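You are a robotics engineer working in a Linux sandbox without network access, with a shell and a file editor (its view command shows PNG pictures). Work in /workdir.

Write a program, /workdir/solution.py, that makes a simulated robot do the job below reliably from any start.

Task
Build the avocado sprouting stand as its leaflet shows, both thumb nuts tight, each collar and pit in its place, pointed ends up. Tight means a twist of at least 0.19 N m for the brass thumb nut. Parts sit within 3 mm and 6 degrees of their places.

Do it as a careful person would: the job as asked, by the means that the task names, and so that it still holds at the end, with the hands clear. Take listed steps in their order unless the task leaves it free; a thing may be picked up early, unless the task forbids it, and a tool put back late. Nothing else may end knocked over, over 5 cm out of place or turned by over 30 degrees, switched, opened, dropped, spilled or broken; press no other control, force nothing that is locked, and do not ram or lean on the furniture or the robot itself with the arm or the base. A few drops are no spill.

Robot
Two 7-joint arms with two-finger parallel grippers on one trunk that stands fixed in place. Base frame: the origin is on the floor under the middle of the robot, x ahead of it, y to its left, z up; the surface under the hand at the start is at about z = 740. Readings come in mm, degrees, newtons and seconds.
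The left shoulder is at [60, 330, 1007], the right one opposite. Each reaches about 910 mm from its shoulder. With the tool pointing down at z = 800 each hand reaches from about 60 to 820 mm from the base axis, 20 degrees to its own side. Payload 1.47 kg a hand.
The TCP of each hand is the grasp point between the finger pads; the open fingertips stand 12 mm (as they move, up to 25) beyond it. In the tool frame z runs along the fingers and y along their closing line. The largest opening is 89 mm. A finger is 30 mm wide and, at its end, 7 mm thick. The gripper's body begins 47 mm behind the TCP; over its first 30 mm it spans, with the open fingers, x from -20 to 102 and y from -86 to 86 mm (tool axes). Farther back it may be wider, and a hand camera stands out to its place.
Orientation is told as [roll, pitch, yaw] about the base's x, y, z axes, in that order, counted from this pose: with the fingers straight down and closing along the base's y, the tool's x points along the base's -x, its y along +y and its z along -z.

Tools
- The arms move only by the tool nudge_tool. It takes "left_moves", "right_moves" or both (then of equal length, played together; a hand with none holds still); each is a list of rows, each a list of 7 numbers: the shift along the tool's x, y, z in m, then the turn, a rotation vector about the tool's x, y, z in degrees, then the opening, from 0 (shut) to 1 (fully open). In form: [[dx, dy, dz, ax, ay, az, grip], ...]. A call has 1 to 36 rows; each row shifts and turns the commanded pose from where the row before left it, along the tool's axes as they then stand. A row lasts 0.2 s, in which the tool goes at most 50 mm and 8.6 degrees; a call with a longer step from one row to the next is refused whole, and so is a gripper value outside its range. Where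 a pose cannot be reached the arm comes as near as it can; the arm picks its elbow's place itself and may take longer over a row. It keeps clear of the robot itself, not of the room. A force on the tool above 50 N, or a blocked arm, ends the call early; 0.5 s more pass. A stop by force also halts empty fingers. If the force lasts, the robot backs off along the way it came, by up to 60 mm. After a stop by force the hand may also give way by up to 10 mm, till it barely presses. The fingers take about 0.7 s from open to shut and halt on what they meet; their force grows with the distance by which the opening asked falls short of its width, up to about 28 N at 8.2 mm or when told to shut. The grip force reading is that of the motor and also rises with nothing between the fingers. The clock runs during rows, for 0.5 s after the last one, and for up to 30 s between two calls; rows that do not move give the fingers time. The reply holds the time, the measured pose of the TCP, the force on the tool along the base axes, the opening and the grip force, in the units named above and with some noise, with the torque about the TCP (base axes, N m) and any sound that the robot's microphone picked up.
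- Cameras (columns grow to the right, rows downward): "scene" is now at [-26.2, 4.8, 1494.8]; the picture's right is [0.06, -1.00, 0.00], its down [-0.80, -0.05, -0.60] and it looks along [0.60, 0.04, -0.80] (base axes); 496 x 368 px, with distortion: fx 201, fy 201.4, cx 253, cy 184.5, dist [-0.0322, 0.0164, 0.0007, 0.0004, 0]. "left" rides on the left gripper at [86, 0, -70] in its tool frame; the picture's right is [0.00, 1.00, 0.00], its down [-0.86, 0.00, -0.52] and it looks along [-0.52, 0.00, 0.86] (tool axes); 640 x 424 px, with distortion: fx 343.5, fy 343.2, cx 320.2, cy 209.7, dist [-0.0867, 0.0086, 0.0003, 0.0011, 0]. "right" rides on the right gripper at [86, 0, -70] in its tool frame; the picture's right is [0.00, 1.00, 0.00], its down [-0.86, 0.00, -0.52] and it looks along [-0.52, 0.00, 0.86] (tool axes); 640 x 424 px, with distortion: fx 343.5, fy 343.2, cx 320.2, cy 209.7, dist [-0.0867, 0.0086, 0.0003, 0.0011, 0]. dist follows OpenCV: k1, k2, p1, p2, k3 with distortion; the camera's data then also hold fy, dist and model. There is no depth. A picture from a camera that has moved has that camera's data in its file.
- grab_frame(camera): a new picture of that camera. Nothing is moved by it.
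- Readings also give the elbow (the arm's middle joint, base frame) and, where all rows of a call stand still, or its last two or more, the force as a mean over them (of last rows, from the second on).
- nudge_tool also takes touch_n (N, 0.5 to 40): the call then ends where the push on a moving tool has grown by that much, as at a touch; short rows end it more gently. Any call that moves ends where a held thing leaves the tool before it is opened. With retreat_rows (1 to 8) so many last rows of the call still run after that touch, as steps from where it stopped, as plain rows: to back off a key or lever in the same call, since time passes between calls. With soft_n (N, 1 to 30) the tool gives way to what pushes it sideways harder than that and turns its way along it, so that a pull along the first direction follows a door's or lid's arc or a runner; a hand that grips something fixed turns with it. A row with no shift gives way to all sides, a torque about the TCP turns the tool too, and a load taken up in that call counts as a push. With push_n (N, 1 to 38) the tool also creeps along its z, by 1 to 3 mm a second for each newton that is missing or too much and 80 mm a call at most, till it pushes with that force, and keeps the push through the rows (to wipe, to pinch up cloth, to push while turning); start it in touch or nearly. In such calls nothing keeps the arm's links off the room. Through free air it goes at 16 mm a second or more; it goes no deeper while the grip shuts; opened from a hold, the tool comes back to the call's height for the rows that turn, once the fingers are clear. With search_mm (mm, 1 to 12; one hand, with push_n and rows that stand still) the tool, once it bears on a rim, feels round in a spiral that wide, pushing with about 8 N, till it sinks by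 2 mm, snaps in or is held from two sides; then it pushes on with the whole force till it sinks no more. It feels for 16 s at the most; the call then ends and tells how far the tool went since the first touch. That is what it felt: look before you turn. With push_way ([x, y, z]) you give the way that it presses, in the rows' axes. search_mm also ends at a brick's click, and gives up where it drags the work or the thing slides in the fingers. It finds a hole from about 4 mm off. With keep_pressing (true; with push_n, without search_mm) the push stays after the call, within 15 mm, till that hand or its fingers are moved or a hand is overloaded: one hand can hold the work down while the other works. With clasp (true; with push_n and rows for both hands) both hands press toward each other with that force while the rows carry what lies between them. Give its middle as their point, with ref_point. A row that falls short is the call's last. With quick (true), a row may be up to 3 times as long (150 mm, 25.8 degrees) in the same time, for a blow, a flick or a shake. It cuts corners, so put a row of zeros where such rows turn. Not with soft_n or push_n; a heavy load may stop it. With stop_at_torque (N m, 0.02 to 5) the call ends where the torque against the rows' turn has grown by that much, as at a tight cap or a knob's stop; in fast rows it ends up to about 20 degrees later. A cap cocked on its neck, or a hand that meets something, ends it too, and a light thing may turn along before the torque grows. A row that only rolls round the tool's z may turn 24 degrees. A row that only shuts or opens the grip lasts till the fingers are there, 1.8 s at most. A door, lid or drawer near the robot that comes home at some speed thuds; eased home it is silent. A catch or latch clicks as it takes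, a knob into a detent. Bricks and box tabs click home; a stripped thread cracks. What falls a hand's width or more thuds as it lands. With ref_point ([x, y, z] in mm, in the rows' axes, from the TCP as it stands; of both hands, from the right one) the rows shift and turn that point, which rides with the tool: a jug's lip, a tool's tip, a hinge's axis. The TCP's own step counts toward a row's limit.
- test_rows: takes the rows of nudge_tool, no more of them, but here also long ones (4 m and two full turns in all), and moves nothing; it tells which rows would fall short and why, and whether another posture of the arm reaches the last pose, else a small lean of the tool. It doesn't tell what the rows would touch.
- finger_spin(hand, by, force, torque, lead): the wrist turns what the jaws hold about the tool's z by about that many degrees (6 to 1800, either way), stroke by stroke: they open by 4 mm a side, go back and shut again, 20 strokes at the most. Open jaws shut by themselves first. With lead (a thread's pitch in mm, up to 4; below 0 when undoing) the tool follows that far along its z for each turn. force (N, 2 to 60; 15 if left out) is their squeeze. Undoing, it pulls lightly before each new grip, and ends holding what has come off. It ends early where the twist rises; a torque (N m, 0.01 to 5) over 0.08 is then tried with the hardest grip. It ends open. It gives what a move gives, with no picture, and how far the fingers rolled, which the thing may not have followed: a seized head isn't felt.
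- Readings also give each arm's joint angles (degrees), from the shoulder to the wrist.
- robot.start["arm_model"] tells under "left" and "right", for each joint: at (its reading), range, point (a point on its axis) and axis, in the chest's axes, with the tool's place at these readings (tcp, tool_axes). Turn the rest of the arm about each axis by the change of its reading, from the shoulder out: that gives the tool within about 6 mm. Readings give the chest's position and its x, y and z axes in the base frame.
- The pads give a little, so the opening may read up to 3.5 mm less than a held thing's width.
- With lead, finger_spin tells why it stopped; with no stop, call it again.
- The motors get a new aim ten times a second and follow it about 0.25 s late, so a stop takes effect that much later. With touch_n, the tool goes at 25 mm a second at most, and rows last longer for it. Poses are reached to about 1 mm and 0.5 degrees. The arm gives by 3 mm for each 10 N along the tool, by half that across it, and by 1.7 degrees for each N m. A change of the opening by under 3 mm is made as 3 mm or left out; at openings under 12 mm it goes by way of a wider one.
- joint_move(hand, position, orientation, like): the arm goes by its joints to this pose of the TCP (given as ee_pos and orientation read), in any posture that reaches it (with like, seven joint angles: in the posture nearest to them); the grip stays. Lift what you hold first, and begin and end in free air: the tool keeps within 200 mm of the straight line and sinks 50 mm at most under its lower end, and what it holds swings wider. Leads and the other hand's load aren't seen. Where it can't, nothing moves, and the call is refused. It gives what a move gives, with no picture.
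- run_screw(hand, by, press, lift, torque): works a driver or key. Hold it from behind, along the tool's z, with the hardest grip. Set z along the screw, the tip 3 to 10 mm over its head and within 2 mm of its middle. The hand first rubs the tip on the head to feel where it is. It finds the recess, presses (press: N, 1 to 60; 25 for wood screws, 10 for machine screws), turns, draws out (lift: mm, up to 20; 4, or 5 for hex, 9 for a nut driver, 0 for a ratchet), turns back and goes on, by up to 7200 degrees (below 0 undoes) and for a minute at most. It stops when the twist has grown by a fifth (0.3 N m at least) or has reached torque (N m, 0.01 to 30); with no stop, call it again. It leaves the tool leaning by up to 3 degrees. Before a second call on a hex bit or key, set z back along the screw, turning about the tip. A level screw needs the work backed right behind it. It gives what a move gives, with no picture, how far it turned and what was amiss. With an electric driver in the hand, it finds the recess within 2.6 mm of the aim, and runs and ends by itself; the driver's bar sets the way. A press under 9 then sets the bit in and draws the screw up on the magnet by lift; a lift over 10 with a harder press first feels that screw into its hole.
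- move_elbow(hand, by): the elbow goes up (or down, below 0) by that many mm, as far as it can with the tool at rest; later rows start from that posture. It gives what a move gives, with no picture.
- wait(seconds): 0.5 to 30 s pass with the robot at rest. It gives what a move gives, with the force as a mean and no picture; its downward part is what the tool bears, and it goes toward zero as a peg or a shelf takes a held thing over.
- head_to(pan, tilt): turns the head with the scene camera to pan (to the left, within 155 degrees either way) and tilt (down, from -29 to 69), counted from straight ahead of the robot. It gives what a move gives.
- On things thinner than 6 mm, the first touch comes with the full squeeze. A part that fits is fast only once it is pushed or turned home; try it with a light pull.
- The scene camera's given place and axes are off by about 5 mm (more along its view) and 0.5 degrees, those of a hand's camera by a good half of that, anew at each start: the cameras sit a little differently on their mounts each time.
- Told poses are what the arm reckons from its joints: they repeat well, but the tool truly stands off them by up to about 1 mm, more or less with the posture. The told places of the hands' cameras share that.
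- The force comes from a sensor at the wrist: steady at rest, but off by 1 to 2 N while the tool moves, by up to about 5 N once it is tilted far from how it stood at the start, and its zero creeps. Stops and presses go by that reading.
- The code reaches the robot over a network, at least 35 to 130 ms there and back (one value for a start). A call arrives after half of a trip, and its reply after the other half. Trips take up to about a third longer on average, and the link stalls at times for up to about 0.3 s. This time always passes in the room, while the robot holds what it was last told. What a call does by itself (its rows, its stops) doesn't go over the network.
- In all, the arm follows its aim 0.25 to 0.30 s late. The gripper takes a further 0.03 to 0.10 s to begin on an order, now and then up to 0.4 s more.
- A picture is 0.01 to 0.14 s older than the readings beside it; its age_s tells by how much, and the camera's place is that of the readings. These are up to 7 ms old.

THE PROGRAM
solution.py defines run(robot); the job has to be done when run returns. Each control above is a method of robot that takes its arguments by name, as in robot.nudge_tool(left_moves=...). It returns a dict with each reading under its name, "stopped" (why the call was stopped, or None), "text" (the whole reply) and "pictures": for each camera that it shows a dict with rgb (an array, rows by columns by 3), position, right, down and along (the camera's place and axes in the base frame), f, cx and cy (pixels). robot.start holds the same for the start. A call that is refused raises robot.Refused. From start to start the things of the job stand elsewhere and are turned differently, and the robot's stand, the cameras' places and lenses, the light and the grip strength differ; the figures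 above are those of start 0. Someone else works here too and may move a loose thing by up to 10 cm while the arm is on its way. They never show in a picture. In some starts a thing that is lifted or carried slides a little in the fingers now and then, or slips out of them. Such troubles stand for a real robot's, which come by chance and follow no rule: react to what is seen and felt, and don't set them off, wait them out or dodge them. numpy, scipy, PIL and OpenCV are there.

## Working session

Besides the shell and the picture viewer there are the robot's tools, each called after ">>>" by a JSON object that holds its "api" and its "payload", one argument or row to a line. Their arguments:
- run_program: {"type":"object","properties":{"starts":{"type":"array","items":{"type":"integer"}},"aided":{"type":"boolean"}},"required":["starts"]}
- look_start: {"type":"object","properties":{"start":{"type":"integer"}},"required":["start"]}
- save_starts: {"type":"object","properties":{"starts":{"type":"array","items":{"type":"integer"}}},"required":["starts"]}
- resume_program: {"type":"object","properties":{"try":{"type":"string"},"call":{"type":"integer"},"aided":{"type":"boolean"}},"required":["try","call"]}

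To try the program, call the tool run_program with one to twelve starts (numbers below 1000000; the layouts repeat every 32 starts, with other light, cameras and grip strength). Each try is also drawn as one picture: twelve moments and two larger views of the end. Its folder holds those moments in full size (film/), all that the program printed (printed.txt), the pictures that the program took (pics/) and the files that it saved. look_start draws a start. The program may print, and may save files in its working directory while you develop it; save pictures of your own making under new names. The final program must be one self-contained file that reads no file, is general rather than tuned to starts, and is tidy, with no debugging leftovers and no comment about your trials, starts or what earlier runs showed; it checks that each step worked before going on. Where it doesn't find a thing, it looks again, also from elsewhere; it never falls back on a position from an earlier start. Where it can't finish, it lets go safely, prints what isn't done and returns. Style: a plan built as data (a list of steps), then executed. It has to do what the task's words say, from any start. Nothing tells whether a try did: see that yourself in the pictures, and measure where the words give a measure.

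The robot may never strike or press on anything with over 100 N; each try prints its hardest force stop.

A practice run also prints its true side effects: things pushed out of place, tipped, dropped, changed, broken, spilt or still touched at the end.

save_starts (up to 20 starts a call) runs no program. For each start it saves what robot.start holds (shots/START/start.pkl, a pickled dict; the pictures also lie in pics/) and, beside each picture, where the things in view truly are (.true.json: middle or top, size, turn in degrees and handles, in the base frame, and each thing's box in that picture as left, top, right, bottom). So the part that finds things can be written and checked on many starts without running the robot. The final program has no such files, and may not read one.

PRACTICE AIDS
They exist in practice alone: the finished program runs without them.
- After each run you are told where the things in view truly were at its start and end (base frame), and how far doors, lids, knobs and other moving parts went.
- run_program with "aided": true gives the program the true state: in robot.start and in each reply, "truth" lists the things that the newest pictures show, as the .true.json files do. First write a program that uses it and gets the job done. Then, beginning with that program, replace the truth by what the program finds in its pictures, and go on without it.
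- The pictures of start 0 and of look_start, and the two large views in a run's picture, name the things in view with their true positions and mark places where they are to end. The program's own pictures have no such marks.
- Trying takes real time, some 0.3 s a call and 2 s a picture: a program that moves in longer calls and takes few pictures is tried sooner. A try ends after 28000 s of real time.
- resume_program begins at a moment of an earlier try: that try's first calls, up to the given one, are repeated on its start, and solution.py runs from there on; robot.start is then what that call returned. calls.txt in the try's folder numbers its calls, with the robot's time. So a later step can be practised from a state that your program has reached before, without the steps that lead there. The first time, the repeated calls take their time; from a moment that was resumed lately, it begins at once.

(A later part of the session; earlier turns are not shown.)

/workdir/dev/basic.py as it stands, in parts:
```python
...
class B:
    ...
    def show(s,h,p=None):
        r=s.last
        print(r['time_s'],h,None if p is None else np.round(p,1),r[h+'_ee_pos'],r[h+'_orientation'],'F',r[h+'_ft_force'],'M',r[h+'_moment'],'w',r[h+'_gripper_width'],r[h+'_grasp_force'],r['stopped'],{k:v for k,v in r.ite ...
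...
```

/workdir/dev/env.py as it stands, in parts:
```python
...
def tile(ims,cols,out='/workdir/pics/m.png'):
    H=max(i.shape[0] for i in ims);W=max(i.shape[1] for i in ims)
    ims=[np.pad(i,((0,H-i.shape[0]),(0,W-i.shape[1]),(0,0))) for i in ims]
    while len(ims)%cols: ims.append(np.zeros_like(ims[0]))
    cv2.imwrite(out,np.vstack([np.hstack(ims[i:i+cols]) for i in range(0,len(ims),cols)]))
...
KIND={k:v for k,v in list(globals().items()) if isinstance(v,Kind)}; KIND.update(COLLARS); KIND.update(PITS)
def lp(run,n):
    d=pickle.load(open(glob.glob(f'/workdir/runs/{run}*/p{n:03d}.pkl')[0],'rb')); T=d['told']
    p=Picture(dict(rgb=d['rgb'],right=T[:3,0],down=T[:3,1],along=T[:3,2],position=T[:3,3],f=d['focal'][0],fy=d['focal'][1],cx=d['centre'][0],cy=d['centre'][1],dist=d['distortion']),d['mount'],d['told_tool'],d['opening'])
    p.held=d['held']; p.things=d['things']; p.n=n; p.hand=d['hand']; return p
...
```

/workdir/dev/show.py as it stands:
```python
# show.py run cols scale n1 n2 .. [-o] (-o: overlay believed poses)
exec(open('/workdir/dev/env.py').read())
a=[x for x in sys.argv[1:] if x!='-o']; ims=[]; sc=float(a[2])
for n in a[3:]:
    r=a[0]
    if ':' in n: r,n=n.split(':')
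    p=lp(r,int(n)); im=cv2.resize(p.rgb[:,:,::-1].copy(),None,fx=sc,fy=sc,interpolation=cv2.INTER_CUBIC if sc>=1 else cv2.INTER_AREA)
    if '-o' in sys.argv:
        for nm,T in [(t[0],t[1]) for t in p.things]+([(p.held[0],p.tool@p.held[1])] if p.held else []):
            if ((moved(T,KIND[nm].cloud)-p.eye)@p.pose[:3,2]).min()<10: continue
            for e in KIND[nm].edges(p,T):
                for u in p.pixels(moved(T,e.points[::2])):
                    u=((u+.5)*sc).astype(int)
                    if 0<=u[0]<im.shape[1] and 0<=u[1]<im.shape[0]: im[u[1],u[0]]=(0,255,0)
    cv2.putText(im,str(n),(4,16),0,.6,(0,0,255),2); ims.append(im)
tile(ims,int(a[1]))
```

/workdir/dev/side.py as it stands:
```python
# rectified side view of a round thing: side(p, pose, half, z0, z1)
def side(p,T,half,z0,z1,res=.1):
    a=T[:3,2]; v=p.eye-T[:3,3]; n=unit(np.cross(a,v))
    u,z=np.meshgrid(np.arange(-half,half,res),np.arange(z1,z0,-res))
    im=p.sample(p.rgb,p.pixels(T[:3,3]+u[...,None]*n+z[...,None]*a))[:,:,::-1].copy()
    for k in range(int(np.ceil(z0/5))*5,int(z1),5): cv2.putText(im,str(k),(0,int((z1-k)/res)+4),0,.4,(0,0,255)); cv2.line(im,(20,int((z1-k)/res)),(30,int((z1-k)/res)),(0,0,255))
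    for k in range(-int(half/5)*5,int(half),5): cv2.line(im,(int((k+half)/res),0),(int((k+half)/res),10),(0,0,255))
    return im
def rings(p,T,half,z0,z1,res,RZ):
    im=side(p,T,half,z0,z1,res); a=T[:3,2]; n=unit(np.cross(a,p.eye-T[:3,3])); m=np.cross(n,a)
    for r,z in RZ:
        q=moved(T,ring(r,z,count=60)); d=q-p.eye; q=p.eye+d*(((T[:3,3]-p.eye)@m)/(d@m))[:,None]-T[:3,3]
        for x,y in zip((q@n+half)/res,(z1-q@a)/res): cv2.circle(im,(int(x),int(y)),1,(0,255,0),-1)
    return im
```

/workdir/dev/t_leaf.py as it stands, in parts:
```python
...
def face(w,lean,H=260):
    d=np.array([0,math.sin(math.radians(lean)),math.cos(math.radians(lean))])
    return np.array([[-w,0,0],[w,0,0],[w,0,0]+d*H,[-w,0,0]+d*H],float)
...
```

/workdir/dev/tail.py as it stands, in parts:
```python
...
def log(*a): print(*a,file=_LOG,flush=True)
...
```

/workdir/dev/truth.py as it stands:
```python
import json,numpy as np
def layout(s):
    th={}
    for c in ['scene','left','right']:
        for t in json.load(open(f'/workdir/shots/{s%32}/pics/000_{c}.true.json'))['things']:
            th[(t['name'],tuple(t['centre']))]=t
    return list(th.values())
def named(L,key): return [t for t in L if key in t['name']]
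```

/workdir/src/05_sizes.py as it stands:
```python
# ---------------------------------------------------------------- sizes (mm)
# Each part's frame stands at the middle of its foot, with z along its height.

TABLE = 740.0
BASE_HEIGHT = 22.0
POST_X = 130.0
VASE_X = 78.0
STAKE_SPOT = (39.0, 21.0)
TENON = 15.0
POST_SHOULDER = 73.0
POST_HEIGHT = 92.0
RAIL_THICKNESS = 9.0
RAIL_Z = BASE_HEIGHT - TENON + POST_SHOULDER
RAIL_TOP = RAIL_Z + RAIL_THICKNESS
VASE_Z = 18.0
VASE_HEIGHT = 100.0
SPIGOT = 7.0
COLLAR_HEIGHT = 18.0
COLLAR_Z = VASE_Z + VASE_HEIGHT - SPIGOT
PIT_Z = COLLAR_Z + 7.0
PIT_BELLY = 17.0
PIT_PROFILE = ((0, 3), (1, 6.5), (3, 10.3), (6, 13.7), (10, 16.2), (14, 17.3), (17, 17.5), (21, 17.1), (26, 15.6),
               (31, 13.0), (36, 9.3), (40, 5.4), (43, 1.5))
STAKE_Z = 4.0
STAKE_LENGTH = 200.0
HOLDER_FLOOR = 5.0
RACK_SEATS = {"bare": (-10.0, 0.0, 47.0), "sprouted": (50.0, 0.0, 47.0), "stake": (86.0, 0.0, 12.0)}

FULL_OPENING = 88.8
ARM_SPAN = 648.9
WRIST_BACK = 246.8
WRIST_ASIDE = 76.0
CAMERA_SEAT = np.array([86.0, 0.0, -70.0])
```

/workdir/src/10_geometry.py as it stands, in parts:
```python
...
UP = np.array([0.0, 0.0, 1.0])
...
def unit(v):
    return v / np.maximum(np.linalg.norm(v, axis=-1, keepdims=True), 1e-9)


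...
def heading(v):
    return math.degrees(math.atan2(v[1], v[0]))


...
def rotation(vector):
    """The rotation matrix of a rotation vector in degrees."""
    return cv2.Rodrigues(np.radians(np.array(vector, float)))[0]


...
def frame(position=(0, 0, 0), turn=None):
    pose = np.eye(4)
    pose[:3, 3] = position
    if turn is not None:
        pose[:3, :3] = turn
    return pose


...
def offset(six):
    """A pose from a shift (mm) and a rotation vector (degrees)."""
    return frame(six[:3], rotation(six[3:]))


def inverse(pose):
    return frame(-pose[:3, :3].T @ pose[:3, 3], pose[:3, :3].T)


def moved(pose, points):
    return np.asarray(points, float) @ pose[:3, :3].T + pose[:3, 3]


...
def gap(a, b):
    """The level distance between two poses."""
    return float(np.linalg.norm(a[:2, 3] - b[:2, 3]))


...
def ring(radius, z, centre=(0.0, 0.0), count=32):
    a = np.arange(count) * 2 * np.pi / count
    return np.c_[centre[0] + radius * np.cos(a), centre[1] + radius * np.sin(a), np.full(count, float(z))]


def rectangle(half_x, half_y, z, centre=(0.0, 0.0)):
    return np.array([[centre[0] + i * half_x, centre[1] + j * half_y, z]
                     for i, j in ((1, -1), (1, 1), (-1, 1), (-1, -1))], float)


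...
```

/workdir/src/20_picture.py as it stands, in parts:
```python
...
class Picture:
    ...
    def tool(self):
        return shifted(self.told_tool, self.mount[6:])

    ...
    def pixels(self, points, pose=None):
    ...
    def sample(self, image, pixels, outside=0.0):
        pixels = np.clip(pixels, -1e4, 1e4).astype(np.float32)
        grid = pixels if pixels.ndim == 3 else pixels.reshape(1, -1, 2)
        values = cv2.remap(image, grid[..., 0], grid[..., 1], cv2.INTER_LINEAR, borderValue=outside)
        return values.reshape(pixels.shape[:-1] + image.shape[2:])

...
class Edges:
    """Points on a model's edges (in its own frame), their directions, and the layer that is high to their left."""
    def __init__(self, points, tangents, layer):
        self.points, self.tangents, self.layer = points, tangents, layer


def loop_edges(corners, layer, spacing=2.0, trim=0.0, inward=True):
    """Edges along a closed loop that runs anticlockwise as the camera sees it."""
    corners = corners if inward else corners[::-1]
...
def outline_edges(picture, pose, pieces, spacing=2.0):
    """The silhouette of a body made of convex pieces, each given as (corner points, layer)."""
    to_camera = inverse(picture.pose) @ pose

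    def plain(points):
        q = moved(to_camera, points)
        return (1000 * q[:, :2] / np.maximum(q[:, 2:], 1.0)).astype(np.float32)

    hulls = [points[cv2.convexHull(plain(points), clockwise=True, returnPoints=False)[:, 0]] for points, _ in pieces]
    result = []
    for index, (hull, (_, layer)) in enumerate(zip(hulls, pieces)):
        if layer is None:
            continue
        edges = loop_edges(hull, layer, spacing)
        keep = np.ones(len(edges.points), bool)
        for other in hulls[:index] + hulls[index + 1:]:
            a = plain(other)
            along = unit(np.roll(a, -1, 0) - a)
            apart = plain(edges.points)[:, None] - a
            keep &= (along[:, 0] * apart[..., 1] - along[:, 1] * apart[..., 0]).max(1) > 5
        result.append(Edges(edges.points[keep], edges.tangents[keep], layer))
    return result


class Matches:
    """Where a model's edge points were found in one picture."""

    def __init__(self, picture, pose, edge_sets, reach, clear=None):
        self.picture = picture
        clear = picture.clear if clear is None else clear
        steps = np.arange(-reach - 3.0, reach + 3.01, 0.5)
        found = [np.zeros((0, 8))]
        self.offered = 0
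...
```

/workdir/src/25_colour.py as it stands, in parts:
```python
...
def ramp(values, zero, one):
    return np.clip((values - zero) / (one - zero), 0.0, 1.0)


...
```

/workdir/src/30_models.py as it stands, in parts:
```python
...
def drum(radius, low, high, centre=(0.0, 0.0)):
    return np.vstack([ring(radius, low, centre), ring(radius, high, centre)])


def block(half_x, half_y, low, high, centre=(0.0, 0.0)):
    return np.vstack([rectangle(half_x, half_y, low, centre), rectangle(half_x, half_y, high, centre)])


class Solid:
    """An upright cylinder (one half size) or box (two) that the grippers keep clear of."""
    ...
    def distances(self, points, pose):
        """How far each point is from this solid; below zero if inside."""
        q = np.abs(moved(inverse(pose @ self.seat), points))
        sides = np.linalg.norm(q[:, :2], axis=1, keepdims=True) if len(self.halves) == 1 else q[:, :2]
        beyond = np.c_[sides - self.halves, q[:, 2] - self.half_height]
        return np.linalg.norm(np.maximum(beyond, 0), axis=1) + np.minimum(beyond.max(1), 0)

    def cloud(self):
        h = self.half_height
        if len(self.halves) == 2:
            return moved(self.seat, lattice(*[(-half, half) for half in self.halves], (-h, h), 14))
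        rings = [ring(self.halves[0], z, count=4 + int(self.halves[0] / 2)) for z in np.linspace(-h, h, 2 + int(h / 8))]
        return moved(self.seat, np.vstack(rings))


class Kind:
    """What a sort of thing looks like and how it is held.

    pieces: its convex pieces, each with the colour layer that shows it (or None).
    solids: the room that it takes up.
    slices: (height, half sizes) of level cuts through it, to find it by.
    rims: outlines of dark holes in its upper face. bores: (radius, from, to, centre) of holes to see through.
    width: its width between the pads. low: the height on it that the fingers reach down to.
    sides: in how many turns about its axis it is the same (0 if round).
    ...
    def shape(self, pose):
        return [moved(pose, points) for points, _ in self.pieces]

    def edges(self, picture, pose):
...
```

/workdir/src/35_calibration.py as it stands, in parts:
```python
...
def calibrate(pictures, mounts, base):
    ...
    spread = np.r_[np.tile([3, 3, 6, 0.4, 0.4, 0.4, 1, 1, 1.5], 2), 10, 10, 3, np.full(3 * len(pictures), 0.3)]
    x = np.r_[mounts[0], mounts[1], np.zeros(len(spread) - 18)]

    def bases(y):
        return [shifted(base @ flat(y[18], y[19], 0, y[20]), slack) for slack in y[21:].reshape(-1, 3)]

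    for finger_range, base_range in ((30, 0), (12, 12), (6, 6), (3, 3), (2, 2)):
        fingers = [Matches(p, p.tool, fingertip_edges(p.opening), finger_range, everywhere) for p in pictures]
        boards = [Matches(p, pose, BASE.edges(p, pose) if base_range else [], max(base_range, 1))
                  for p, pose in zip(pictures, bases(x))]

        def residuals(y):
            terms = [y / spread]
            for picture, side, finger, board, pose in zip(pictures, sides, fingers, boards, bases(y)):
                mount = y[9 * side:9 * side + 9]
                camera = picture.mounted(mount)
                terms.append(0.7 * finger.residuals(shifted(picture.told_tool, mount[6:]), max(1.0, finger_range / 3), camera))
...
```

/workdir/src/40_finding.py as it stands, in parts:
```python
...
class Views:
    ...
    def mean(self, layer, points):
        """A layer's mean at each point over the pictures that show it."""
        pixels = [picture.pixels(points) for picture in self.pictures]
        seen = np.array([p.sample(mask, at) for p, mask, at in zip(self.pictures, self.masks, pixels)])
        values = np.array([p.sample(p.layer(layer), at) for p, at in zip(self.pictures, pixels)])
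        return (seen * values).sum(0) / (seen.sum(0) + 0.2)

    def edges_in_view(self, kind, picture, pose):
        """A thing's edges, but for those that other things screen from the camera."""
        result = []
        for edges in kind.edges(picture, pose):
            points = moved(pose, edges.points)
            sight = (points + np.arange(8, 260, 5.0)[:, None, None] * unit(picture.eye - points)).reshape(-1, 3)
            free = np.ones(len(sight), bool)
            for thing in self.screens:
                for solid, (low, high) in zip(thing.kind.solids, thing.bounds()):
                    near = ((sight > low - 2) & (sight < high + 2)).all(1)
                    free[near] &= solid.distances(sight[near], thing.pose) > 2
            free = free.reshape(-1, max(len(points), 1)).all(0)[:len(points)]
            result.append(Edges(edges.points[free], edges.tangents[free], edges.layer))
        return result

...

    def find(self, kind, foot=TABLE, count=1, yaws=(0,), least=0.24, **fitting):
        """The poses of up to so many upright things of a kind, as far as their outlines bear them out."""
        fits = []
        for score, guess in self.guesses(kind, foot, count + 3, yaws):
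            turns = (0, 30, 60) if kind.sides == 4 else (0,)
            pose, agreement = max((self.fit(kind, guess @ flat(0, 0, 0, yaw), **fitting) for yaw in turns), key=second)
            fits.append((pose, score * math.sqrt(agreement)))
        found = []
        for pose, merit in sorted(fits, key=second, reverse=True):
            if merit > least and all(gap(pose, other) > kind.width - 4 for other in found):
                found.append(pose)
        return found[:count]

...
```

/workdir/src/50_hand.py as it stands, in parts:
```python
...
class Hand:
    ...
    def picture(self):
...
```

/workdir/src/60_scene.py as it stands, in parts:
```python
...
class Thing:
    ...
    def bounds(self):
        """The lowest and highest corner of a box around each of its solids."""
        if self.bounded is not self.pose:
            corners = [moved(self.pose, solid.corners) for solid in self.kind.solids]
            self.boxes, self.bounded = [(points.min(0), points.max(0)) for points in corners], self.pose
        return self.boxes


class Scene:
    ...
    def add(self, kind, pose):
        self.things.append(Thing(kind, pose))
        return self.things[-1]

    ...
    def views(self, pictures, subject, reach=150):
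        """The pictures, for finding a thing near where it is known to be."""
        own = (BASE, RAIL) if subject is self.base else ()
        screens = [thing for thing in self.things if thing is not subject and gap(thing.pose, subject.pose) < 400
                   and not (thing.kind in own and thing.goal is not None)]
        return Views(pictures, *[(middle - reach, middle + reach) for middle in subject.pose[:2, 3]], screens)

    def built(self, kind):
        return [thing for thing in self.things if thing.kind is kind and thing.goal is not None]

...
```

View /workdir/pics/m.png

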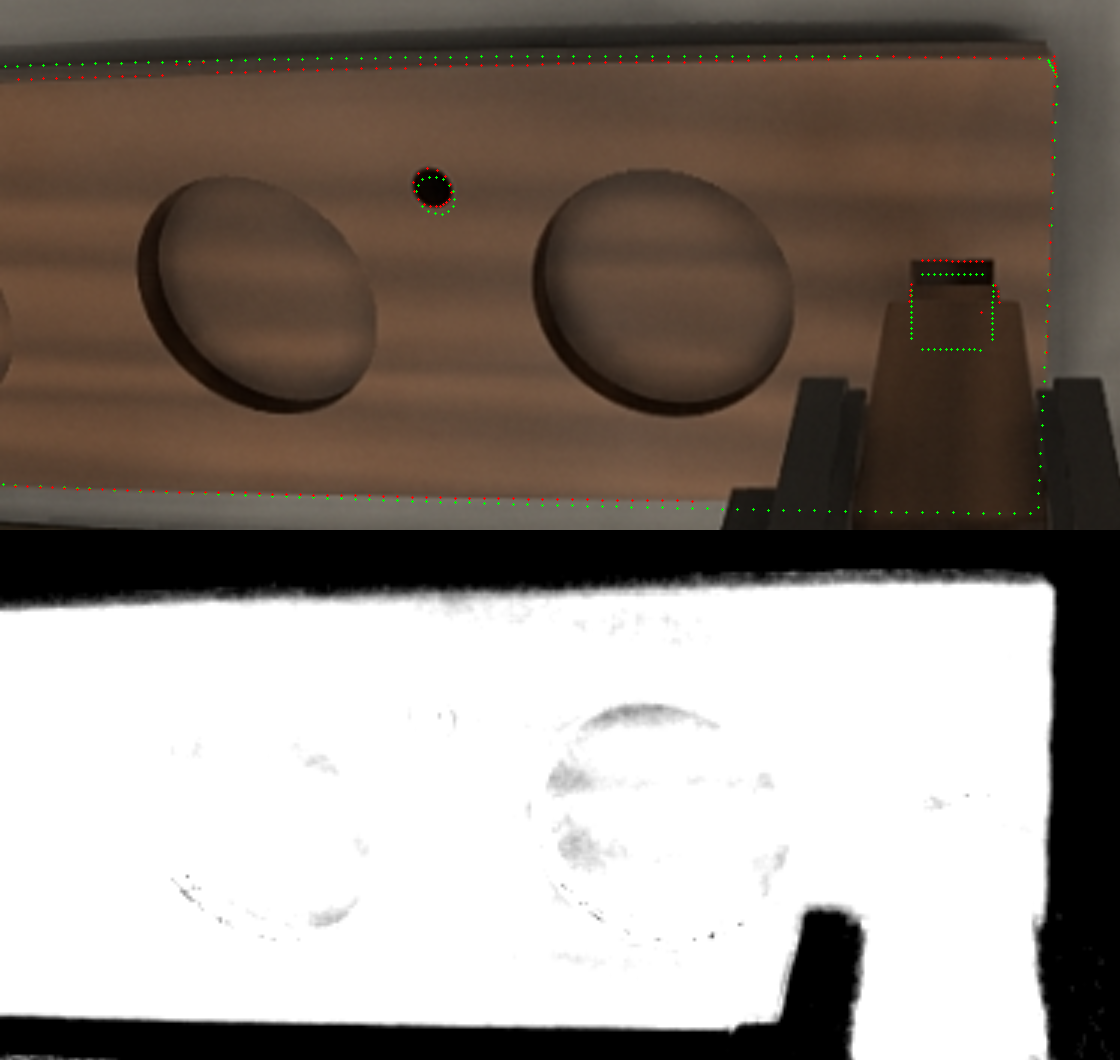

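```bash
cd /workdir
python - <<'E'
s=open('src/20_picture.py').read()
i=s.index('class Matches:')
s=s[:i]+'''class Scan:
    """How much it looks like an edge, step by step across each point of a model's edges in one picture."""

    def __init__(self, picture, pose, edge_sets, reach, clear=None):
        self.picture = picture
        self.steps = np.arange(-reach - 3.0, reach + 3.01, 0.5)
        self.points = np.vstack([np.zeros((0, 3))] + [edges.points for edges in edge_sets])
        tangents = np.vstack([np.zeros((0, 3))] + [edges.tangents for edges in edge_sets])
        layers = np.array([edges.layer for edges in edge_sets for _ in edges.points], str)
        self.at = picture.pixels(moved(pose, self.points))
        along = unit(picture.pixels(moved(pose, self.points + 0.2 * tangents)) - self.at)
        self.normals = np.c_[-along[:, 1], along[:, 0]]
        lines = self.at[:, None] + self.steps[:, None] * self.normals[:, None]
        free = picture.sample(picture.clear if clear is None else clear, lines) > 0.99
        self.usable = ndimage.minimum_filter1d(free, 9, axis=1) & (np.abs(self.steps) <= reach)
        self.usable &= self.usable[:, [len(self.steps) // 2]]
        colours = picture.sample(picture.smooth, lines)
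        self.slope = np.linalg.norm(ndimage.gaussian_filter1d(colours, 1.2, 1, 1), axis=2)
        contrast = np.linalg.norm(ndimage.gaussian_filter1d(np.log(colours + 15), 1.2, 1, 1), axis=2)
        ridge = np.maximum(contrast - 0.8 * ndimage.uniform_filter1d(contrast, 13, axis=1), 0)
        self.sharp = self.usable * ridge / (ridge + 0.015)
        self.fall = self.sharp.copy()
        for layer in set(layers) - {"any"}:
            values = picture.sample(picture.layer(layer), lines[layers == layer])
            self.fall[layers == layer] = -7 * ndimage.gaussian_filter1d(values, 2.0, 1, 1) * self.usable[layers == layer]

    def shifts(self, pose, camera=None):
        """How far across its edge each point lies at another pose."""
        return np.sum((self.picture.pixels(moved(pose, self.points), camera) - self.at) * self.normals, 1)


class Matches(Scan):
    """Where a model's edge points were found in one picture: where their layer falls or, by_sharpness, at any sharp change."""

    def __init__(self, picture, pose, edge_sets, reach, clear=None, by_sharpness=False):
        super().__init__(picture, pose, edge_sets, reach, clear)
        self.offered = int(self.usable.any(1).sum())
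        evidence = self.sharp if by_sharpness else self.fall
        rows, columns = np.arange(len(self.at)), np.arange(len(self.steps))
        best = np.argmax(np.minimum(evidence, 1.0 + 0.1 * evidence) * (1 - 0.3 * (self.steps / reach) ** 2), 1)
        peak = np.clip(np.argmax(self.slope * (np.abs(columns - best[:, None]) <= 2), 1), 1, len(columns) - 2)
        before, top, after = (self.slope[rows, peak + k] for k in (-1, 0, 1))
        found = self.steps[peak] + 0.5 * np.clip(0.5 * (after - before) / np.maximum(2 * top - before - after, 1e-6), -1, 1)
        weights = ramp(evidence[rows, best], *((0.2, 0.8) if by_sharpness else (0.1, 0.5)))
        self.points, self.at, self.normals, self.found, self.weights = (
            values[weights > 0] for values in (self.points, self.at, self.normals, found, weights))

    def residuals(self, pose, scale, camera=None):
        """Robust residuals: far misses count for little."""
        misses = self.shifts(pose, camera) - self.found
        return np.sign(misses) * np.sqrt(self.weights * np.log1p((misses / scale) ** 2)) * scale

    def support(self, pose):
        return float(np.sum((np.abs(self.shifts(pose) - self.found) < 1.2) * np.minimum(2 * self.weights, 1)))


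class Fit:
    """A pose, place(x), to be fitted to pictures, with x expected within spread of zero."""

    def __init__(self, pictures, edges_of, place, spread, masks=None):
        self.views = list(zip(pictures, masks or [None] * len(pictures)))
        self.edges_of, self.place, self.spread = edges_of, place, np.asarray(spread, float)
        self.x = np.zeros(len(spread))
        self.agreement = 0.0

    @property
    def pose(self):
        return self.place(self.x)

    def follow(self, reaches, by_sharpness=False):
        """Draw the edges to the nearest matches, within ever fewer pixels."""
        for reach in reaches:
            pose = self.pose
            matches = [Matches(p, pose, self.edges_of(p, pose), reach, mask, by_sharpness) for p, mask in self.views]

            def residuals(x):
                trial = self.place(x)
                return np.concatenate([m.residuals(trial, max(0.6, reach / 4)) for m in matches] + [x / self.spread])

            self.x = least_squares(residuals, self.x, x_scale=self.spread, max_nfev=12).x
        self.agreement = sum(m.support(self.pose) for m in matches) / max(sum(m.offered for m in matches), 25)
        return self

    def explore(self, reach, share):
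        """Try very many poses within a share of the spread and go to the one that has most edges on its side."""
        pose, dice = self.pose, np.random.default_rng(0)
        scans = [Scan(p, pose, self.edges_of(p, pose), reach, mask) for p, mask in self.views]
        used = np.concatenate([scan.usable.any(1) for scan in scans])
        evidence = np.vstack([scan.sharp * (0.6 + 0.4 * np.clip(scan.fall, -1, 1)) for scan in scans])[used]
        rates = np.array([np.concatenate([scan.shifts(self.place(self.x + 0.05 * step)) for scan in scans])[used] / 0.05
                          for step in np.diag(self.spread)], np.float32)
        rows, middle = np.arange(len(evidence)), evidence.shape[1] // 2
        best, scatter = np.zeros((1, len(self.x))), share
        for blur in (4.0, 2.5, 1.5, 0.8):
            trials = np.vstack([best, best[dice.integers(len(best), size=2500)] + scatter * dice.normal(size=(2500, len(self.x)))])
            columns = np.clip(2 * trials.astype(np.float32) @ rates + (middle + 0.5), 0, 2 * middle).astype(int)
            scores = (ndimage.gaussian_filter1d(evidence, blur, 1)[rows, columns].sum(1) * math.sqrt(1 + blur * blur / 4)
                      - 0.004 * len(rows) * np.sum((trials + self.x / self.spread) ** 2, 1))
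            best, scatter = trials[np.argsort(-scores)[:40]], scatter / 3
        self.x = self.x + best[0] * self.spread
        return self

    def pin_down(self, reach=24):
        return self.explore(reach, 1.0).explore(8, 0.25).follow((1.5, 1.5), by_sharpness=True)
'''
s=s.replace('''        grid = pixels if pixels.ndim == 3 else pixels.reshape(1, -1, 2)
''','''        if not pixels.size:
            return np.zeros(pixels.shape[:-1] + image.shape[2:], np.float32)
        grid = pixels if pixels.ndim == 3 else pixels.reshape(1, -1, 2)
''')
open('src/20_picture.py','w').write(s)
E
cat > dev/t_side.py <<'E'
exec(open('/workdir/dev/env.py').read()); exec(open('/workdir/dev/side.py').read())
ims=[]
for run,n,nm,half,z0,z1,res in (('012_start2',163,'white',34,-25,45,.17),('012_start2',51,'VASE',30,-25,125,.27),('012_start5',17,'POST',20,0,100,.18),('012_start2',57,'VASE',30,-25,125,.27)):
    p=lp(run,n); q=lp(run,n+1); T=min([t[1] for t in q.things if t[0]==nm],key=lambda T:gap(T,p.tool))
    ims.append(side(p,T,half,z0,z1,res))
p=lp('012_start5',30); ims.append(cv2.resize(p.rgb[0:170,210:330,::-1],None,fx=3.2,fy=3.2,interpolation=cv2.INTER_CUBIC))
tile(ims,5)
E
python dev/t_side.py
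```

```text
(no output)
```

View /workdir/pics/m.png

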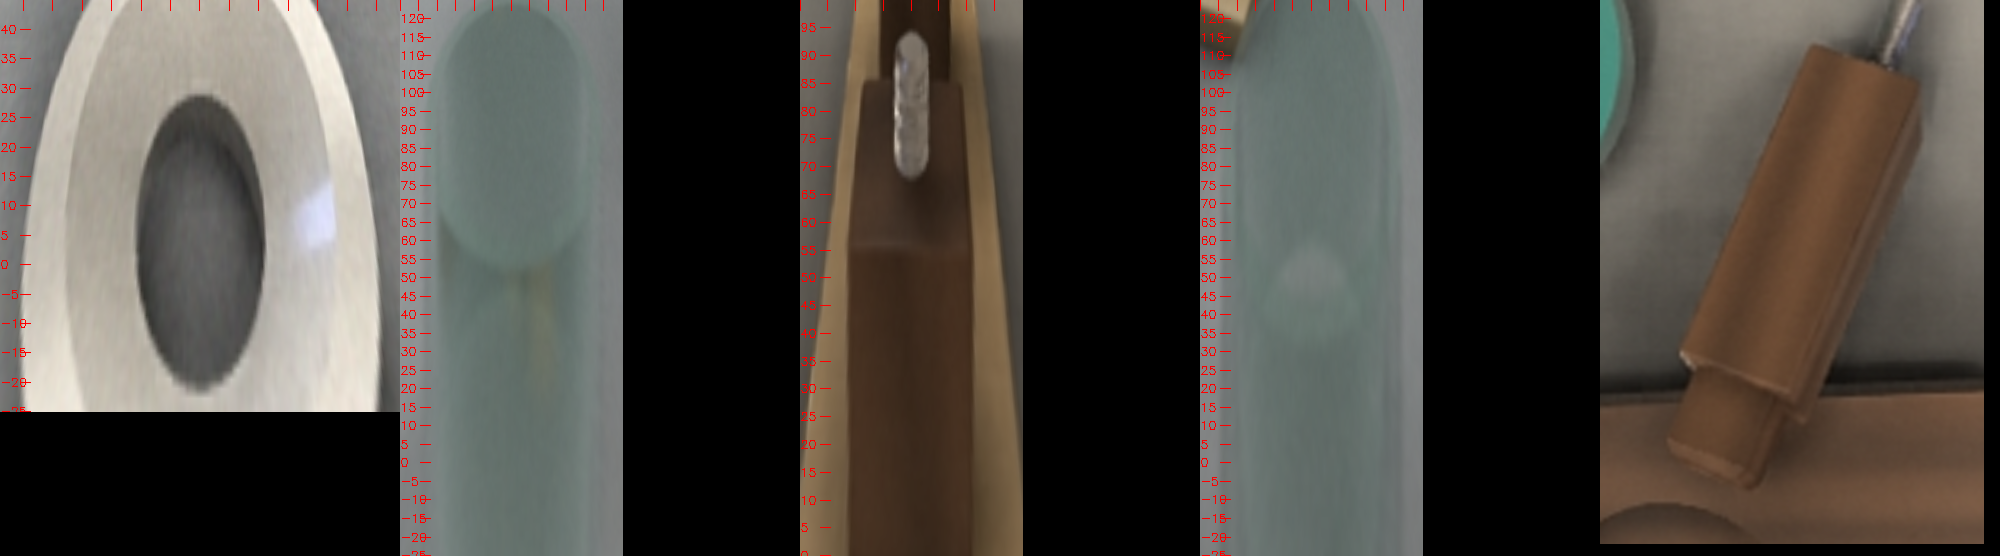

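```bash
cd /workdir && cat > dev/t_v.py <<'E'
exec(open('/workdir/dev/env.py').read())
def enh(im):
    f=np.log(cv2.GaussianBlur(im.astype(np.float32),(0,0),.8)+10); m=f.mean(2,keepdims=True); d=f-m; d=d-np.median(d,(0,1))
    return np.clip(128+150*(m-np.median(m))+900*d,0,255).astype(np.uint8)
ims=[]
for n in (53,55,65):
    p=lp('012_start2',n); ims.append(p.rgb[40:424,130:510,::-1])
for n in (53,55,65):
    p=lp('012_start2',n); ims.append(enh(p.rgb[40:424,130:510,::-1]))
for n in (67,68,69):
    p=lp('012_start2',n); u=p.pixels([597,360,763]).astype(int); print(p.eye,u)
    im=np.pad(p.rgb[:,:,::-1],((99,99),(99,99),(0,0)),mode='edge')[u[1]+99-60:u[1]+99+60,u[0]+99-60:u[0]+99+60]
    ims.append(cv2.resize(enh(im),(380,380),interpolation=cv2.INTER_CUBIC) if im.size else ims[0])
tile(ims,3)
E
python dev/t_v.py
```

```text
[ 449.45  331.79 1155.89] [294  83]
[ 739.86  330.19 1155.09] [294 332]
[ 689.16   51.08 1154.69] [ 63 284]
```

View /workdir/pics/m.png

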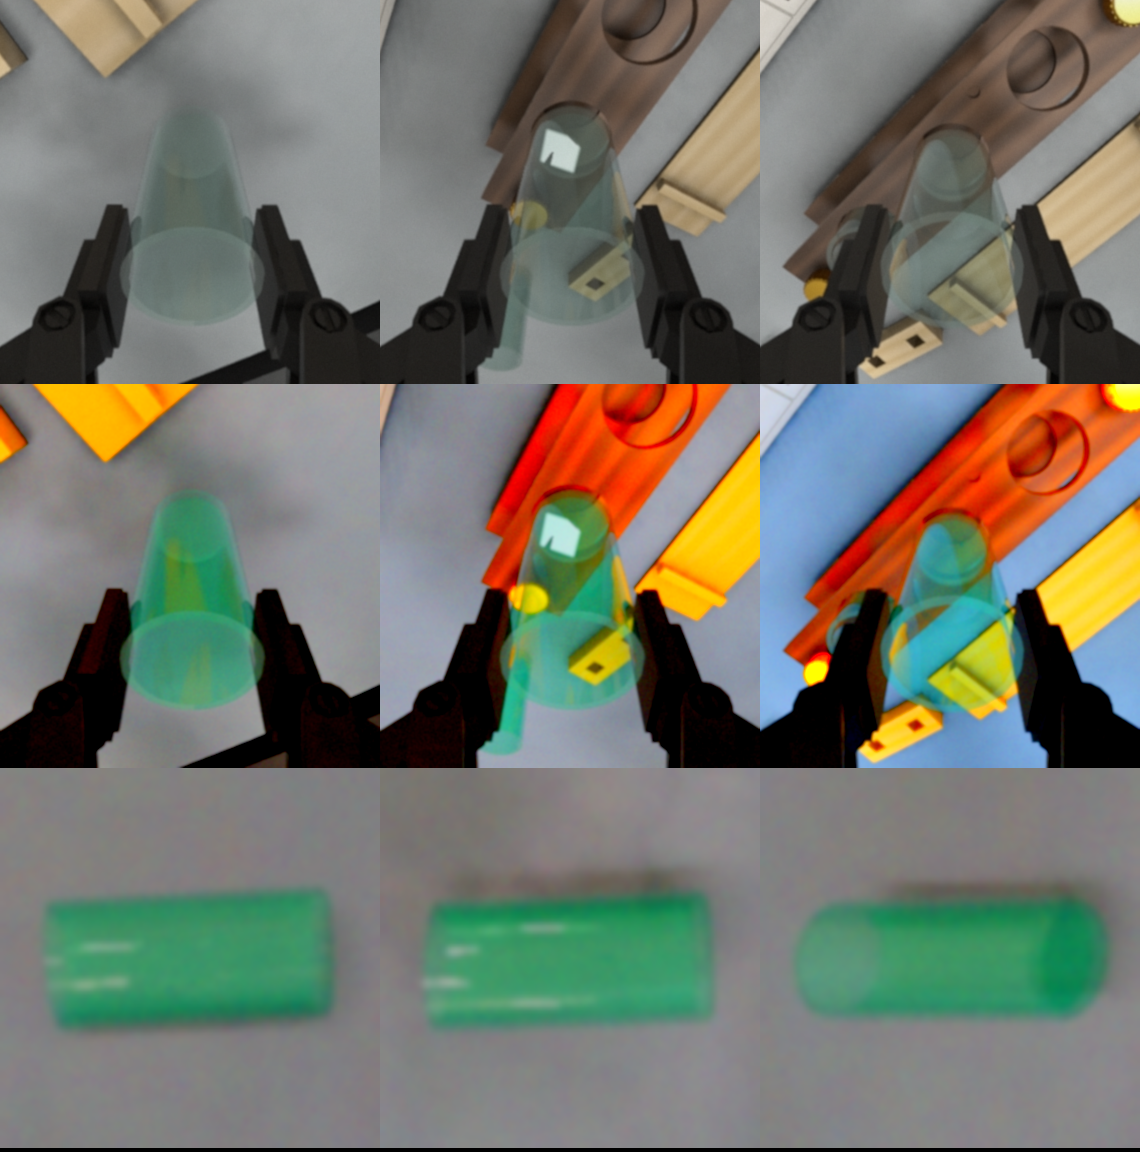

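```bash
cd /workdir && python - <<'E'
s=open('src/05_sizes.py').read()
s=s.replace("VASE_Z = 18.0","VASE_Z = 16.0").replace("SPIGOT = 7.0","SPIGOT = 8.0").replace("PIT_Z = COLLAR_Z + 7.0","PIT_Z = COLLAR_Z + 4.5").replace("STAKE_Z = 4.0","STAKE_Z = 6.0").replace("VASE_HEIGHT = 100.0","VASE_HEIGHT = 100.0\nBORE = 23.75")
open('src/05_sizes.py','w').write(s)
s=open('src/30_models.py').read()
i=s.index('class Kind:')
s=s[:i]+'''def creases(half_x, half_y, low, high):
    """The twelve edges of a box."""
    foot, top = rectangle(half_x, half_y, low), rectangle(half_x, half_y, high)
    return [loop_edges(foot, "any", 3.0), loop_edges(top, "any", 3.0)] + [
        loop_edges(np.array(ends), "any", 6.0) for ends in zip(foot, top)]


def circle(radius, z, centre=(0.0, 0.0)):
    return loop_edges(ring(radius, z, centre, 72 if radius > 8 else 24), "any", 5.0)


class Kind:
    """What a sort of thing looks like and how it is held.

    pieces: its convex pieces, each with the colour layer that shows it (or None).
    solids: the room that it takes up.
    slices: (height, half sizes) of level cuts through it, to find it by.
    lines: its creases and rims.
    rims: outlines of dark holes in its upper face. bores: (radius, from, to, centre) of holes to see through.
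    width: its width between the pads. low: the height on it that the fingers reach down to.
    sides: in how many turns about its axis it is the same (0 if round).
    """

    def __init__(self, pieces, solids, slices=(), lines=(), rims=(), bores=(), width=0.0, low=0.0, sides=0, spacing=1.5,
                 layer=None):
        self.pieces, self.solids, self.slices, self.lines, self.rims, self.bores = pieces, solids, slices, lines, rims, bores
        self.width, self.low, self.sides, self.spacing = width, low, sides, spacing
        self.layer = layer or pieces[0][1]
        self.height = max(points[:, 2].max() for points, _ in pieces)
        self.cloud = np.vstack([solid.cloud() for solid in solids])

    def shape(self, pose):
        return [moved(pose, points) for points, _ in self.pieces]

    def outline(self, picture, pose):
        edges = outline_edges(picture, pose, self.pieces, self.spacing)
        eye = moved(inverse(pose), picture.eye)
        for corners in self.rims:
            if eye[2] > corners[0, 2] + 15:
                edges.append(loop_edges(corners, "dark", 1.0, 1.5 if len(corners) == 4 else 0.0))
        for radius, low, high, centre in self.bores:
            bore = loop_edges(ring(radius, high, centre, 48), self.layer, 4.0, inward=False)
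            wall_in_view = np.sum((bore.points[:, :2] - centre) * (eye - bore.points)[:, :2], 1) < 0
            bore.points[wall_in_view, 2] = low
            through = bore.points + (eye - bore.points) * ((low + high - 2 * bore.points[:, 2:]) / (eye[2] - bore.points[:, 2:]))
            edges.append(bore.where(np.linalg.norm(through[:, :2] - centre, axis=1) < radius))
        return edges

    def all_edges(self, picture, pose):
        """Its outline, with the creases and rims that it does not hide itself."""
        edges, eye = self.outline(picture, pose), moved(inverse(pose), picture.eye)
        for line in self.lines:
            sight = line.points + np.geomspace(2, 120, 16)[:, None, None] * unit(eye - line.points)
            depths = np.min([solid.distances(sight.reshape(-1, 3), np.eye(4)) for solid in self.solids], 0)
            edges.append(line.where((depths.reshape(sight.shape[:2]) > -0.5).all(0) | (self.layer == "glass")))
        return edges


def collar_kind(colour):
    return Kind([(drum(28, SPIGOT, COLLAR_HEIGHT), colour), (drum(19.5, 0, SPIGOT), None)],
                [Solid(28, SPIGOT, COLLAR_HEIGHT), Solid(19.5, 0, SPIGOT)], [(15, 27)],
                [circle(28, COLLAR_HEIGHT), circle(28, SPIGOT), circle(22, COLLAR_HEIGHT)], width=56, low=3.5)


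def pit_kind(root, stem, leaves):
    pieces = [(np.vstack([ring(radius, z, count=24) for z, radius in PIT_PROFILE]), "pit")]
    solids = [Solid(12, 0, 6), Solid(17.5, 6, 27), Solid(12, 27, 43)]
    if stem:
        pieces += [(drum(2, -root, 0), "root"), (drum(1.8, 43, 43 + stem), "stem")]
        solids += [Solid(4, -root, 0), Solid(4, 43, 43 + stem)]
    if leaves:
        solids.append(Solid(leaves, 43 + stem, 63 + stem))
    return Kind(pieces, solids, [(PIT_BELLY, 16)], width=35, low=PIT_BELLY - 4)


def board_kind(half_x, half_y, height, layer="pine", circles=(), **more):
    return Kind([(block(half_x, half_y, 0, height), layer)], [Solid((half_x, half_y), 0, height)], [(height, (half_x, half_y))],
                creases(half_x, half_y, 0, height) + [circle(radius, height, centre) for radius, centre in circles],
                **{"sides": 2, "spacing": 3.0, **more})


VASE_HOLES = [(BORE, (x, 0)) for x in (-VASE_X, 0, VASE_X)]
LEAFLET_FACE = frame((0, -10, 0), rotation((-28, 0, 0)))
LEAFLET = Kind([(moved(LEAFLET_FACE, block(210, 0.5, 0, 297)), "paper")],
               [Solid((210, 4), 0, 297, LEAFLET_FACE), Solid((190, 70), 0, 100, frame((0, 115, 0)))],
               [(0, (210, 10))], spacing=6.0)
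REST = board_kind(141, 39, 6)
REST.solids += [Solid((5, 39), 6, 17.5, frame((x, 0, 0))) for x in (-110, 110)]
HOLDER = board_kind(48, 20, 20)
RACK = board_kind(100, 25.5, 52)
BASE = board_kind(147, 42, BASE_HEIGHT, "walnut", VASE_HOLES, width=84, low=3, sides=1,
                  rims=[rectangle(7.25, 7.25, BASE_HEIGHT, (x, 0)) for x in (-POST_X, POST_X)]
                  + [ring(3.5, BASE_HEIGHT, STAKE_SPOT, 16)])
RAIL = board_kind(145, 30, RAIL_THICKNESS, "walnut", VASE_HOLES + [(3.5, at) for at in (STAKE_SPOT, (-POST_X, 0), (POST_X, 0))],
                  width=60, low=1.5, sides=1, bores=[(radius, 0, RAIL_THICKNESS, centre) for radius, centre in VASE_HOLES])
STAND = Kind([*BASE.pieces, (block(145, 30, RAIL_Z, RAIL_TOP), "walnut")], [*BASE.solids, Solid((145, 30), RAIL_Z, RAIL_TOP)],
             BASE.slices, BASE.lines + [Edges(line.points + RAIL_Z * UP, line.tangents, "any") for line in RAIL.lines[:-2]],
             bores=[(radius, RAIL_Z, RAIL_TOP, centre) for radius, centre in VASE_HOLES], sides=1, spacing=3.0)
POST = Kind([(block(10, 10, TENON, POST_SHOULDER), "dark"), (block(7, 7, 0, TENON), "any"),
             (drum(3, POST_SHOULDER, POST_HEIGHT), "any")],
            [Solid((7, 7), 0, TENON), Solid((10, 10), TENON, POST_SHOULDER), Solid(3, POST_SHOULDER, POST_HEIGHT)],
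            [(30, 10), (50, 10), (68, 10)], creases(10, 10, TENON, POST_SHOULDER), width=20, low=48, sides=4, layer="walnut")
NUT = Kind([(np.vstack([drum(12, 3.6, 14.8), ring(11, 16)]), "brass")], [Solid(12, 0, 16)], [(14, 12)], width=24, low=3.5)
VASE = Kind([(drum(23, 0, VASE_HEIGHT), "glass")], [Solid(23, 0, VASE_HEIGHT)], [(5, 22), (50, 22), (97, 22)],
            [circle(23, VASE_HEIGHT)], width=46, low=76, spacing=2.5)
STAKE = Kind([(drum(3, 0, STAKE_LENGTH), "bamboo")], [Solid(3, 0, STAKE_LENGTH)], [], [circle(3, 0), circle(3, STAKE_LENGTH)],
             width=6, low=176, spacing=2.5)
COLLARS = {colour: collar_kind(colour) for colour in ("white", "teal", "yellow")}
PITS = {"bare": pit_kind(0, 0, 0), "sprouted": pit_kind(26, 22, 0), "leafy": pit_kind(39, 58, 23)}
'''
open('src/30_models.py','w').write(s)
s=open('src/20_picture.py').read()
s=s.replace('''        self.points, self.tangents, self.layer = points, tangents, layer
''','''        self.points, self.tangents, self.layer = points, tangents, layer

    def where(self, keep):
        return Edges(self.points[keep], self.tangents[keep], self.layer)
''').replace("result.append(Edges(edges.points[keep], edges.tangents[keep], layer))","result.append(edges.where(keep))")
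open('src/20_picture.py','w').write(s)
s=open('src/35_calibration.py').read()
s=s.replace("BASE.edges(","BASE.outline(")
open('src/35_calibration.py','w').write(s)
s=open('src/40_finding.py').read()
i=s.index('    def edges_in_view'); j=s.index('    def find(self')
s=s[:i]+'''    def unscreened(self, edge_sets, picture, pose):
        """A thing's edges, but for those that other things screen from the camera."""
        points = moved(pose, np.vstack([edges.points for edges in edge_sets]))
        sight = (points + np.arange(8, 260, 5.0)[:, None, None] * unit(picture.eye - points)).reshape(-1, 3)
        x, y, z = np.ascontiguousarray(sight.T)
        free = np.ones(len(sight), bool)
        for thing in self.screens:
            for solid, (low, high) in zip(thing.kind.solids, thing.bounds()):
                near = (x > low[0] - 2) & (x < high[0] + 2) & (y > low[1] - 2) & (y < high[1] + 2) & (z < high[2] + 2)
                if near.any():
                    free[near] &= solid.distances(sight[near], thing.pose) > 2
        free = free.reshape(-1, max(len(points), 1)).all(0)[:len(points)]
        ends = np.cumsum([len(edges.points) for edges in edge_sets])
        return [edges.where(keep) for edges, keep in zip(edge_sets, np.split(free, ends))]

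    def fitting(self, kind, edges_of, pose, spread):
        """A fit of a thing near a pose, in the nearest pictures that show it; spread is in the robot's axes."""
        middle = moved(pose, (0, 0, kind.slices[0][0] if kind.slices else 0))
        showing = [i for i, p in enumerate(self.pictures) if p.sample(p.clear, p.pixels(moved(pose, kind.cloud))).mean() > 0.1]
        showing = sorted(showing or [0], key=lambda i: np.linalg.norm(self.pictures[i].eye - middle))[:5]
        return Fit([self.pictures[i] for i in showing], lambda picture, at: self.unscreened(edges_of(picture, at), picture, at),
                   lambda x: frame(middle) @ offset(x) @ frame(-middle) @ pose, spread, [self.masks[i] for i in showing])

    def fit(self, kind, pose, spread=(10, 10, 0.3, 0.01, 0.01, 10), reaches=(8, 4, 2)):
        """Fit a thing's outline near a pose. Gives the pose and the share of edges that agree."""
        fit = self.fitting(kind, kind.outline, pose, spread).follow(reaches)
        return fit.pose, fit.agreement

    def measure(self, kind, pose, spread):
        """Like fit, but finely, by all of the thing's edges."""
        fit = self.fitting(kind, kind.all_edges, pose, spread).pin_down()
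        return fit.pose, fit.agreement

'''+s[j:]
open('src/40_finding.py','w').write(s)
for f in ('dev/show.py',):
    s=open(f).read().replace(".edges(p,T)",".all_edges(p,T)"); open(f,'w').write(s)
s=open('dev/env.py').read()
s+='''
def scene_of(p):
    S=Scene()
    for n,T,g in p.things:
        t=S.add(KIND[n],T); t.goal=g; t.name=n
        if n=='BASE': S.base=t
    return S
def pics(run): return sorted(int(f[-7:-4]) for f in glob.glob(glob.glob(f'/workdir/runs/{run}*')[0]+'/p[0-9]*.pkl'))
'''
open('dev/env.py','w').write(s)
E
cat > dev/t_pin.py <<'E'
exec(open('/workdir/dev/env.py').read())
np.set_printoptions(precision=1)
for run in sys.argv[1:]:
  for n in pics(run)[16:]:
    p=lp(run,n)
    if gap(p.tool,[t[1] for t in p.things if t[0]=='BASE'][0])>150 or p.tool[2,3]>1045 : continue
    S=scene_of(p); kind=STAND if S.built(RAIL) else BASE; t0=time.time()
    V=S.views([p],S.base); a,ag=V.fit(kind,S.base.pose,(4,4,.01,.01,.01,2),(14,7,3,2)); t0=time.time(); b,bg=V.measure(kind,S.base.pose,(2,2,.01,.01,.01,.8))
    f=lambda T:'%.1f %.1f %.2f'%(T[0,3],T[1,3],heading(T[:,0]))
    print(n,p.hand[0],p.held and p.held[0],'old',f(a),'%.2f'%ag,'new',f(b),'%.2f'%bg,'%.1fs'%(time.time()-t0))
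    if run=='012_start5' and n>30: break
E
python dev/t_pin.py 012_start5 012_start2
```

```text
21 l POST old 634.4 1.9 -87.53 1.00 new 634.4 2.0 -87.51 1.00 0.1s
22 l None old 634.6 1.3 -88.55 1.00 new 634.6 1.2 -88.54 0.99 0.1s
27 l POST old 633.8 0.9 -89.37 0.57 new 634.4 0.9 -88.43 0.99 0.2s
28 l POST old 634.2 1.4 -89.45 0.57 new 634.6 1.1 -88.48 0.99 0.2s
29 l POST old 633.7 1.4 -89.46 0.59 new 634.4 1.2 -88.54 1.00 0.2s
30 l None old 633.7 1.0 -89.38 0.59 new 634.4 0.8 -88.68 0.96 0.2s
35 r RAIL old 634.8 1.1 -88.66 0.91 new 634.8 1.2 -88.68 0.97 0.1s
21 l POST old 648.5 -9.4 -89.43 0.96 new 648.7 -9.6 -89.52 0.96 0.2s
22 l None old 647.9 -8.5 -90.02 0.78 new 648.3 -8.6 -90.22 0.73 0.2s
27 r POST old 648.3 -8.3 -90.12 0.96 new 648.4 -7.8 -90.12 0.94 0.2s
28 r None old 648.9 -8.9 -90.15 0.97 new 649.0 -8.4 -90.13 0.97 0.2s
33 l RAIL old 647.3 -9.0 -90.11 1.00 new 647.3 -9.1 -90.12 1.00 0.1s
34 l None old 647.6 -7.9 -89.97 0.65 new 647.6 -7.9 -89.96 0.73 0.3s
39 l NUT old 646.0 -8.2 -90.57 0.42 new 647.4 -8.0 -90.14 0.56 0.3s
40 l None old 647.8 -8.3 -89.66 0.72 new 648.1 -8.6 -89.61 0.77 0.3s
49 r NUT old 648.1 -7.5 -89.74 0.69 new 648.3 -7.4 -89.65 0.70 0.3s
50 r None old 647.9 -7.2 -90.04 0.72 new 648.1 -7.0 -90.06 0.81 0.3s
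55 l VASE old 647.9 -8.7 -90.08 0.62 new 647.9 -7.7 -90.13 0.80 0.2s
56 l None old 647.3 -7.7 -90.21 0.68 new 647.3 -7.9 -90.25 0.78 0.2s
65 l VASE old 647.1 -7.6 -90.04 0.62 new 647.3 -7.7 -90.16 0.73 0.3s
66 l None old 647.6 -8.0 -90.19 0.75 new 647.7 -8.1 -90.21 0.73 0.3s
81 r None old 647.5 -7.8 -90.34 0.79 new 647.6 -7.8 -90.25 0.85 0.3s
105 r None old 647.4 -8.1 -90.38 0.78 new 647.7 -8.0 -90.21 0.88 0.3s
109 l None old 647.7 -8.0 -90.37 0.71 new 647.6 -8.0 -90.28 0.65 0.2s
129 r None old 647.5 -8.2 -90.34 0.79 new 647.7 -8.2 -90.22 0.86 0.3s
137 r None old 646.8 -7.8 -90.01 0.92 new 646.7 -7.7 -89.99 0.87 0.2s
161 r None old 647.6 -6.3 -90.17 0.78 new 647.6 -6.3 -90.19 0.72 0.2s
167 r white old 647.5 -7.9 -90.26 0.83 new 647.8 -8.0 -90.19 0.82 0.3s
168 r None old 647.9 -7.7 -90.23 0.88 new 648.1 -7.9 -90.18 0.75 0.3s
173 r teal old 647.2 -7.4 -90.24 0.78 new 647.5 -7.6 -90.15 0.78 0.2s
174 r None old 647.8 -7.5 -90.16 0.74 new 648.1 -8.2 -90.21 0.77 0.3s
179 r yellow old 647.8 -7.8 -90.32 0.81 new 648.0 -7.7 -90.21 0.80 0.2s
180 r None old 648.1 -8.3 -90.18 0.93 new 648.2 -8.1 -90.20 0.79 0.2s
185 r bare old 647.3 -8.0 -90.21 0.85 new 647.6 -8.0 -90.17 0.73 0.3s
186 r None old 648.0 -7.9 -90.19 0.82 new 648.3 -7.9 -90.17 0.71 0.3s
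191 r sprouted old 647.4 -8.3 -90.30 0.86 new 647.8 -8.3 -90.16 0.77 0.3s
192 r None old 647.8 -7.4 -90.21 0.78 new 648.0 -8.2 -90.16 0.73 0.3s
197 r leafy old 647.7 -9.2 -90.11 1.00 new 647.4 -9.2 -90.18 0.89 0.2s
198 r None old 647.3 -9.2 -90.40 0.71 new 647.4 -9.1 -90.30 0.90 0.3s
203 r STAKE old 647.7 -8.0 -90.15 0.83 new 647.9 -7.6 -90.15 0.70 0.3s
204 r None old 647.5 -4.8 -90.32 0.81 new 647.8 -7.1 -90.13 0.71 0.2s
```

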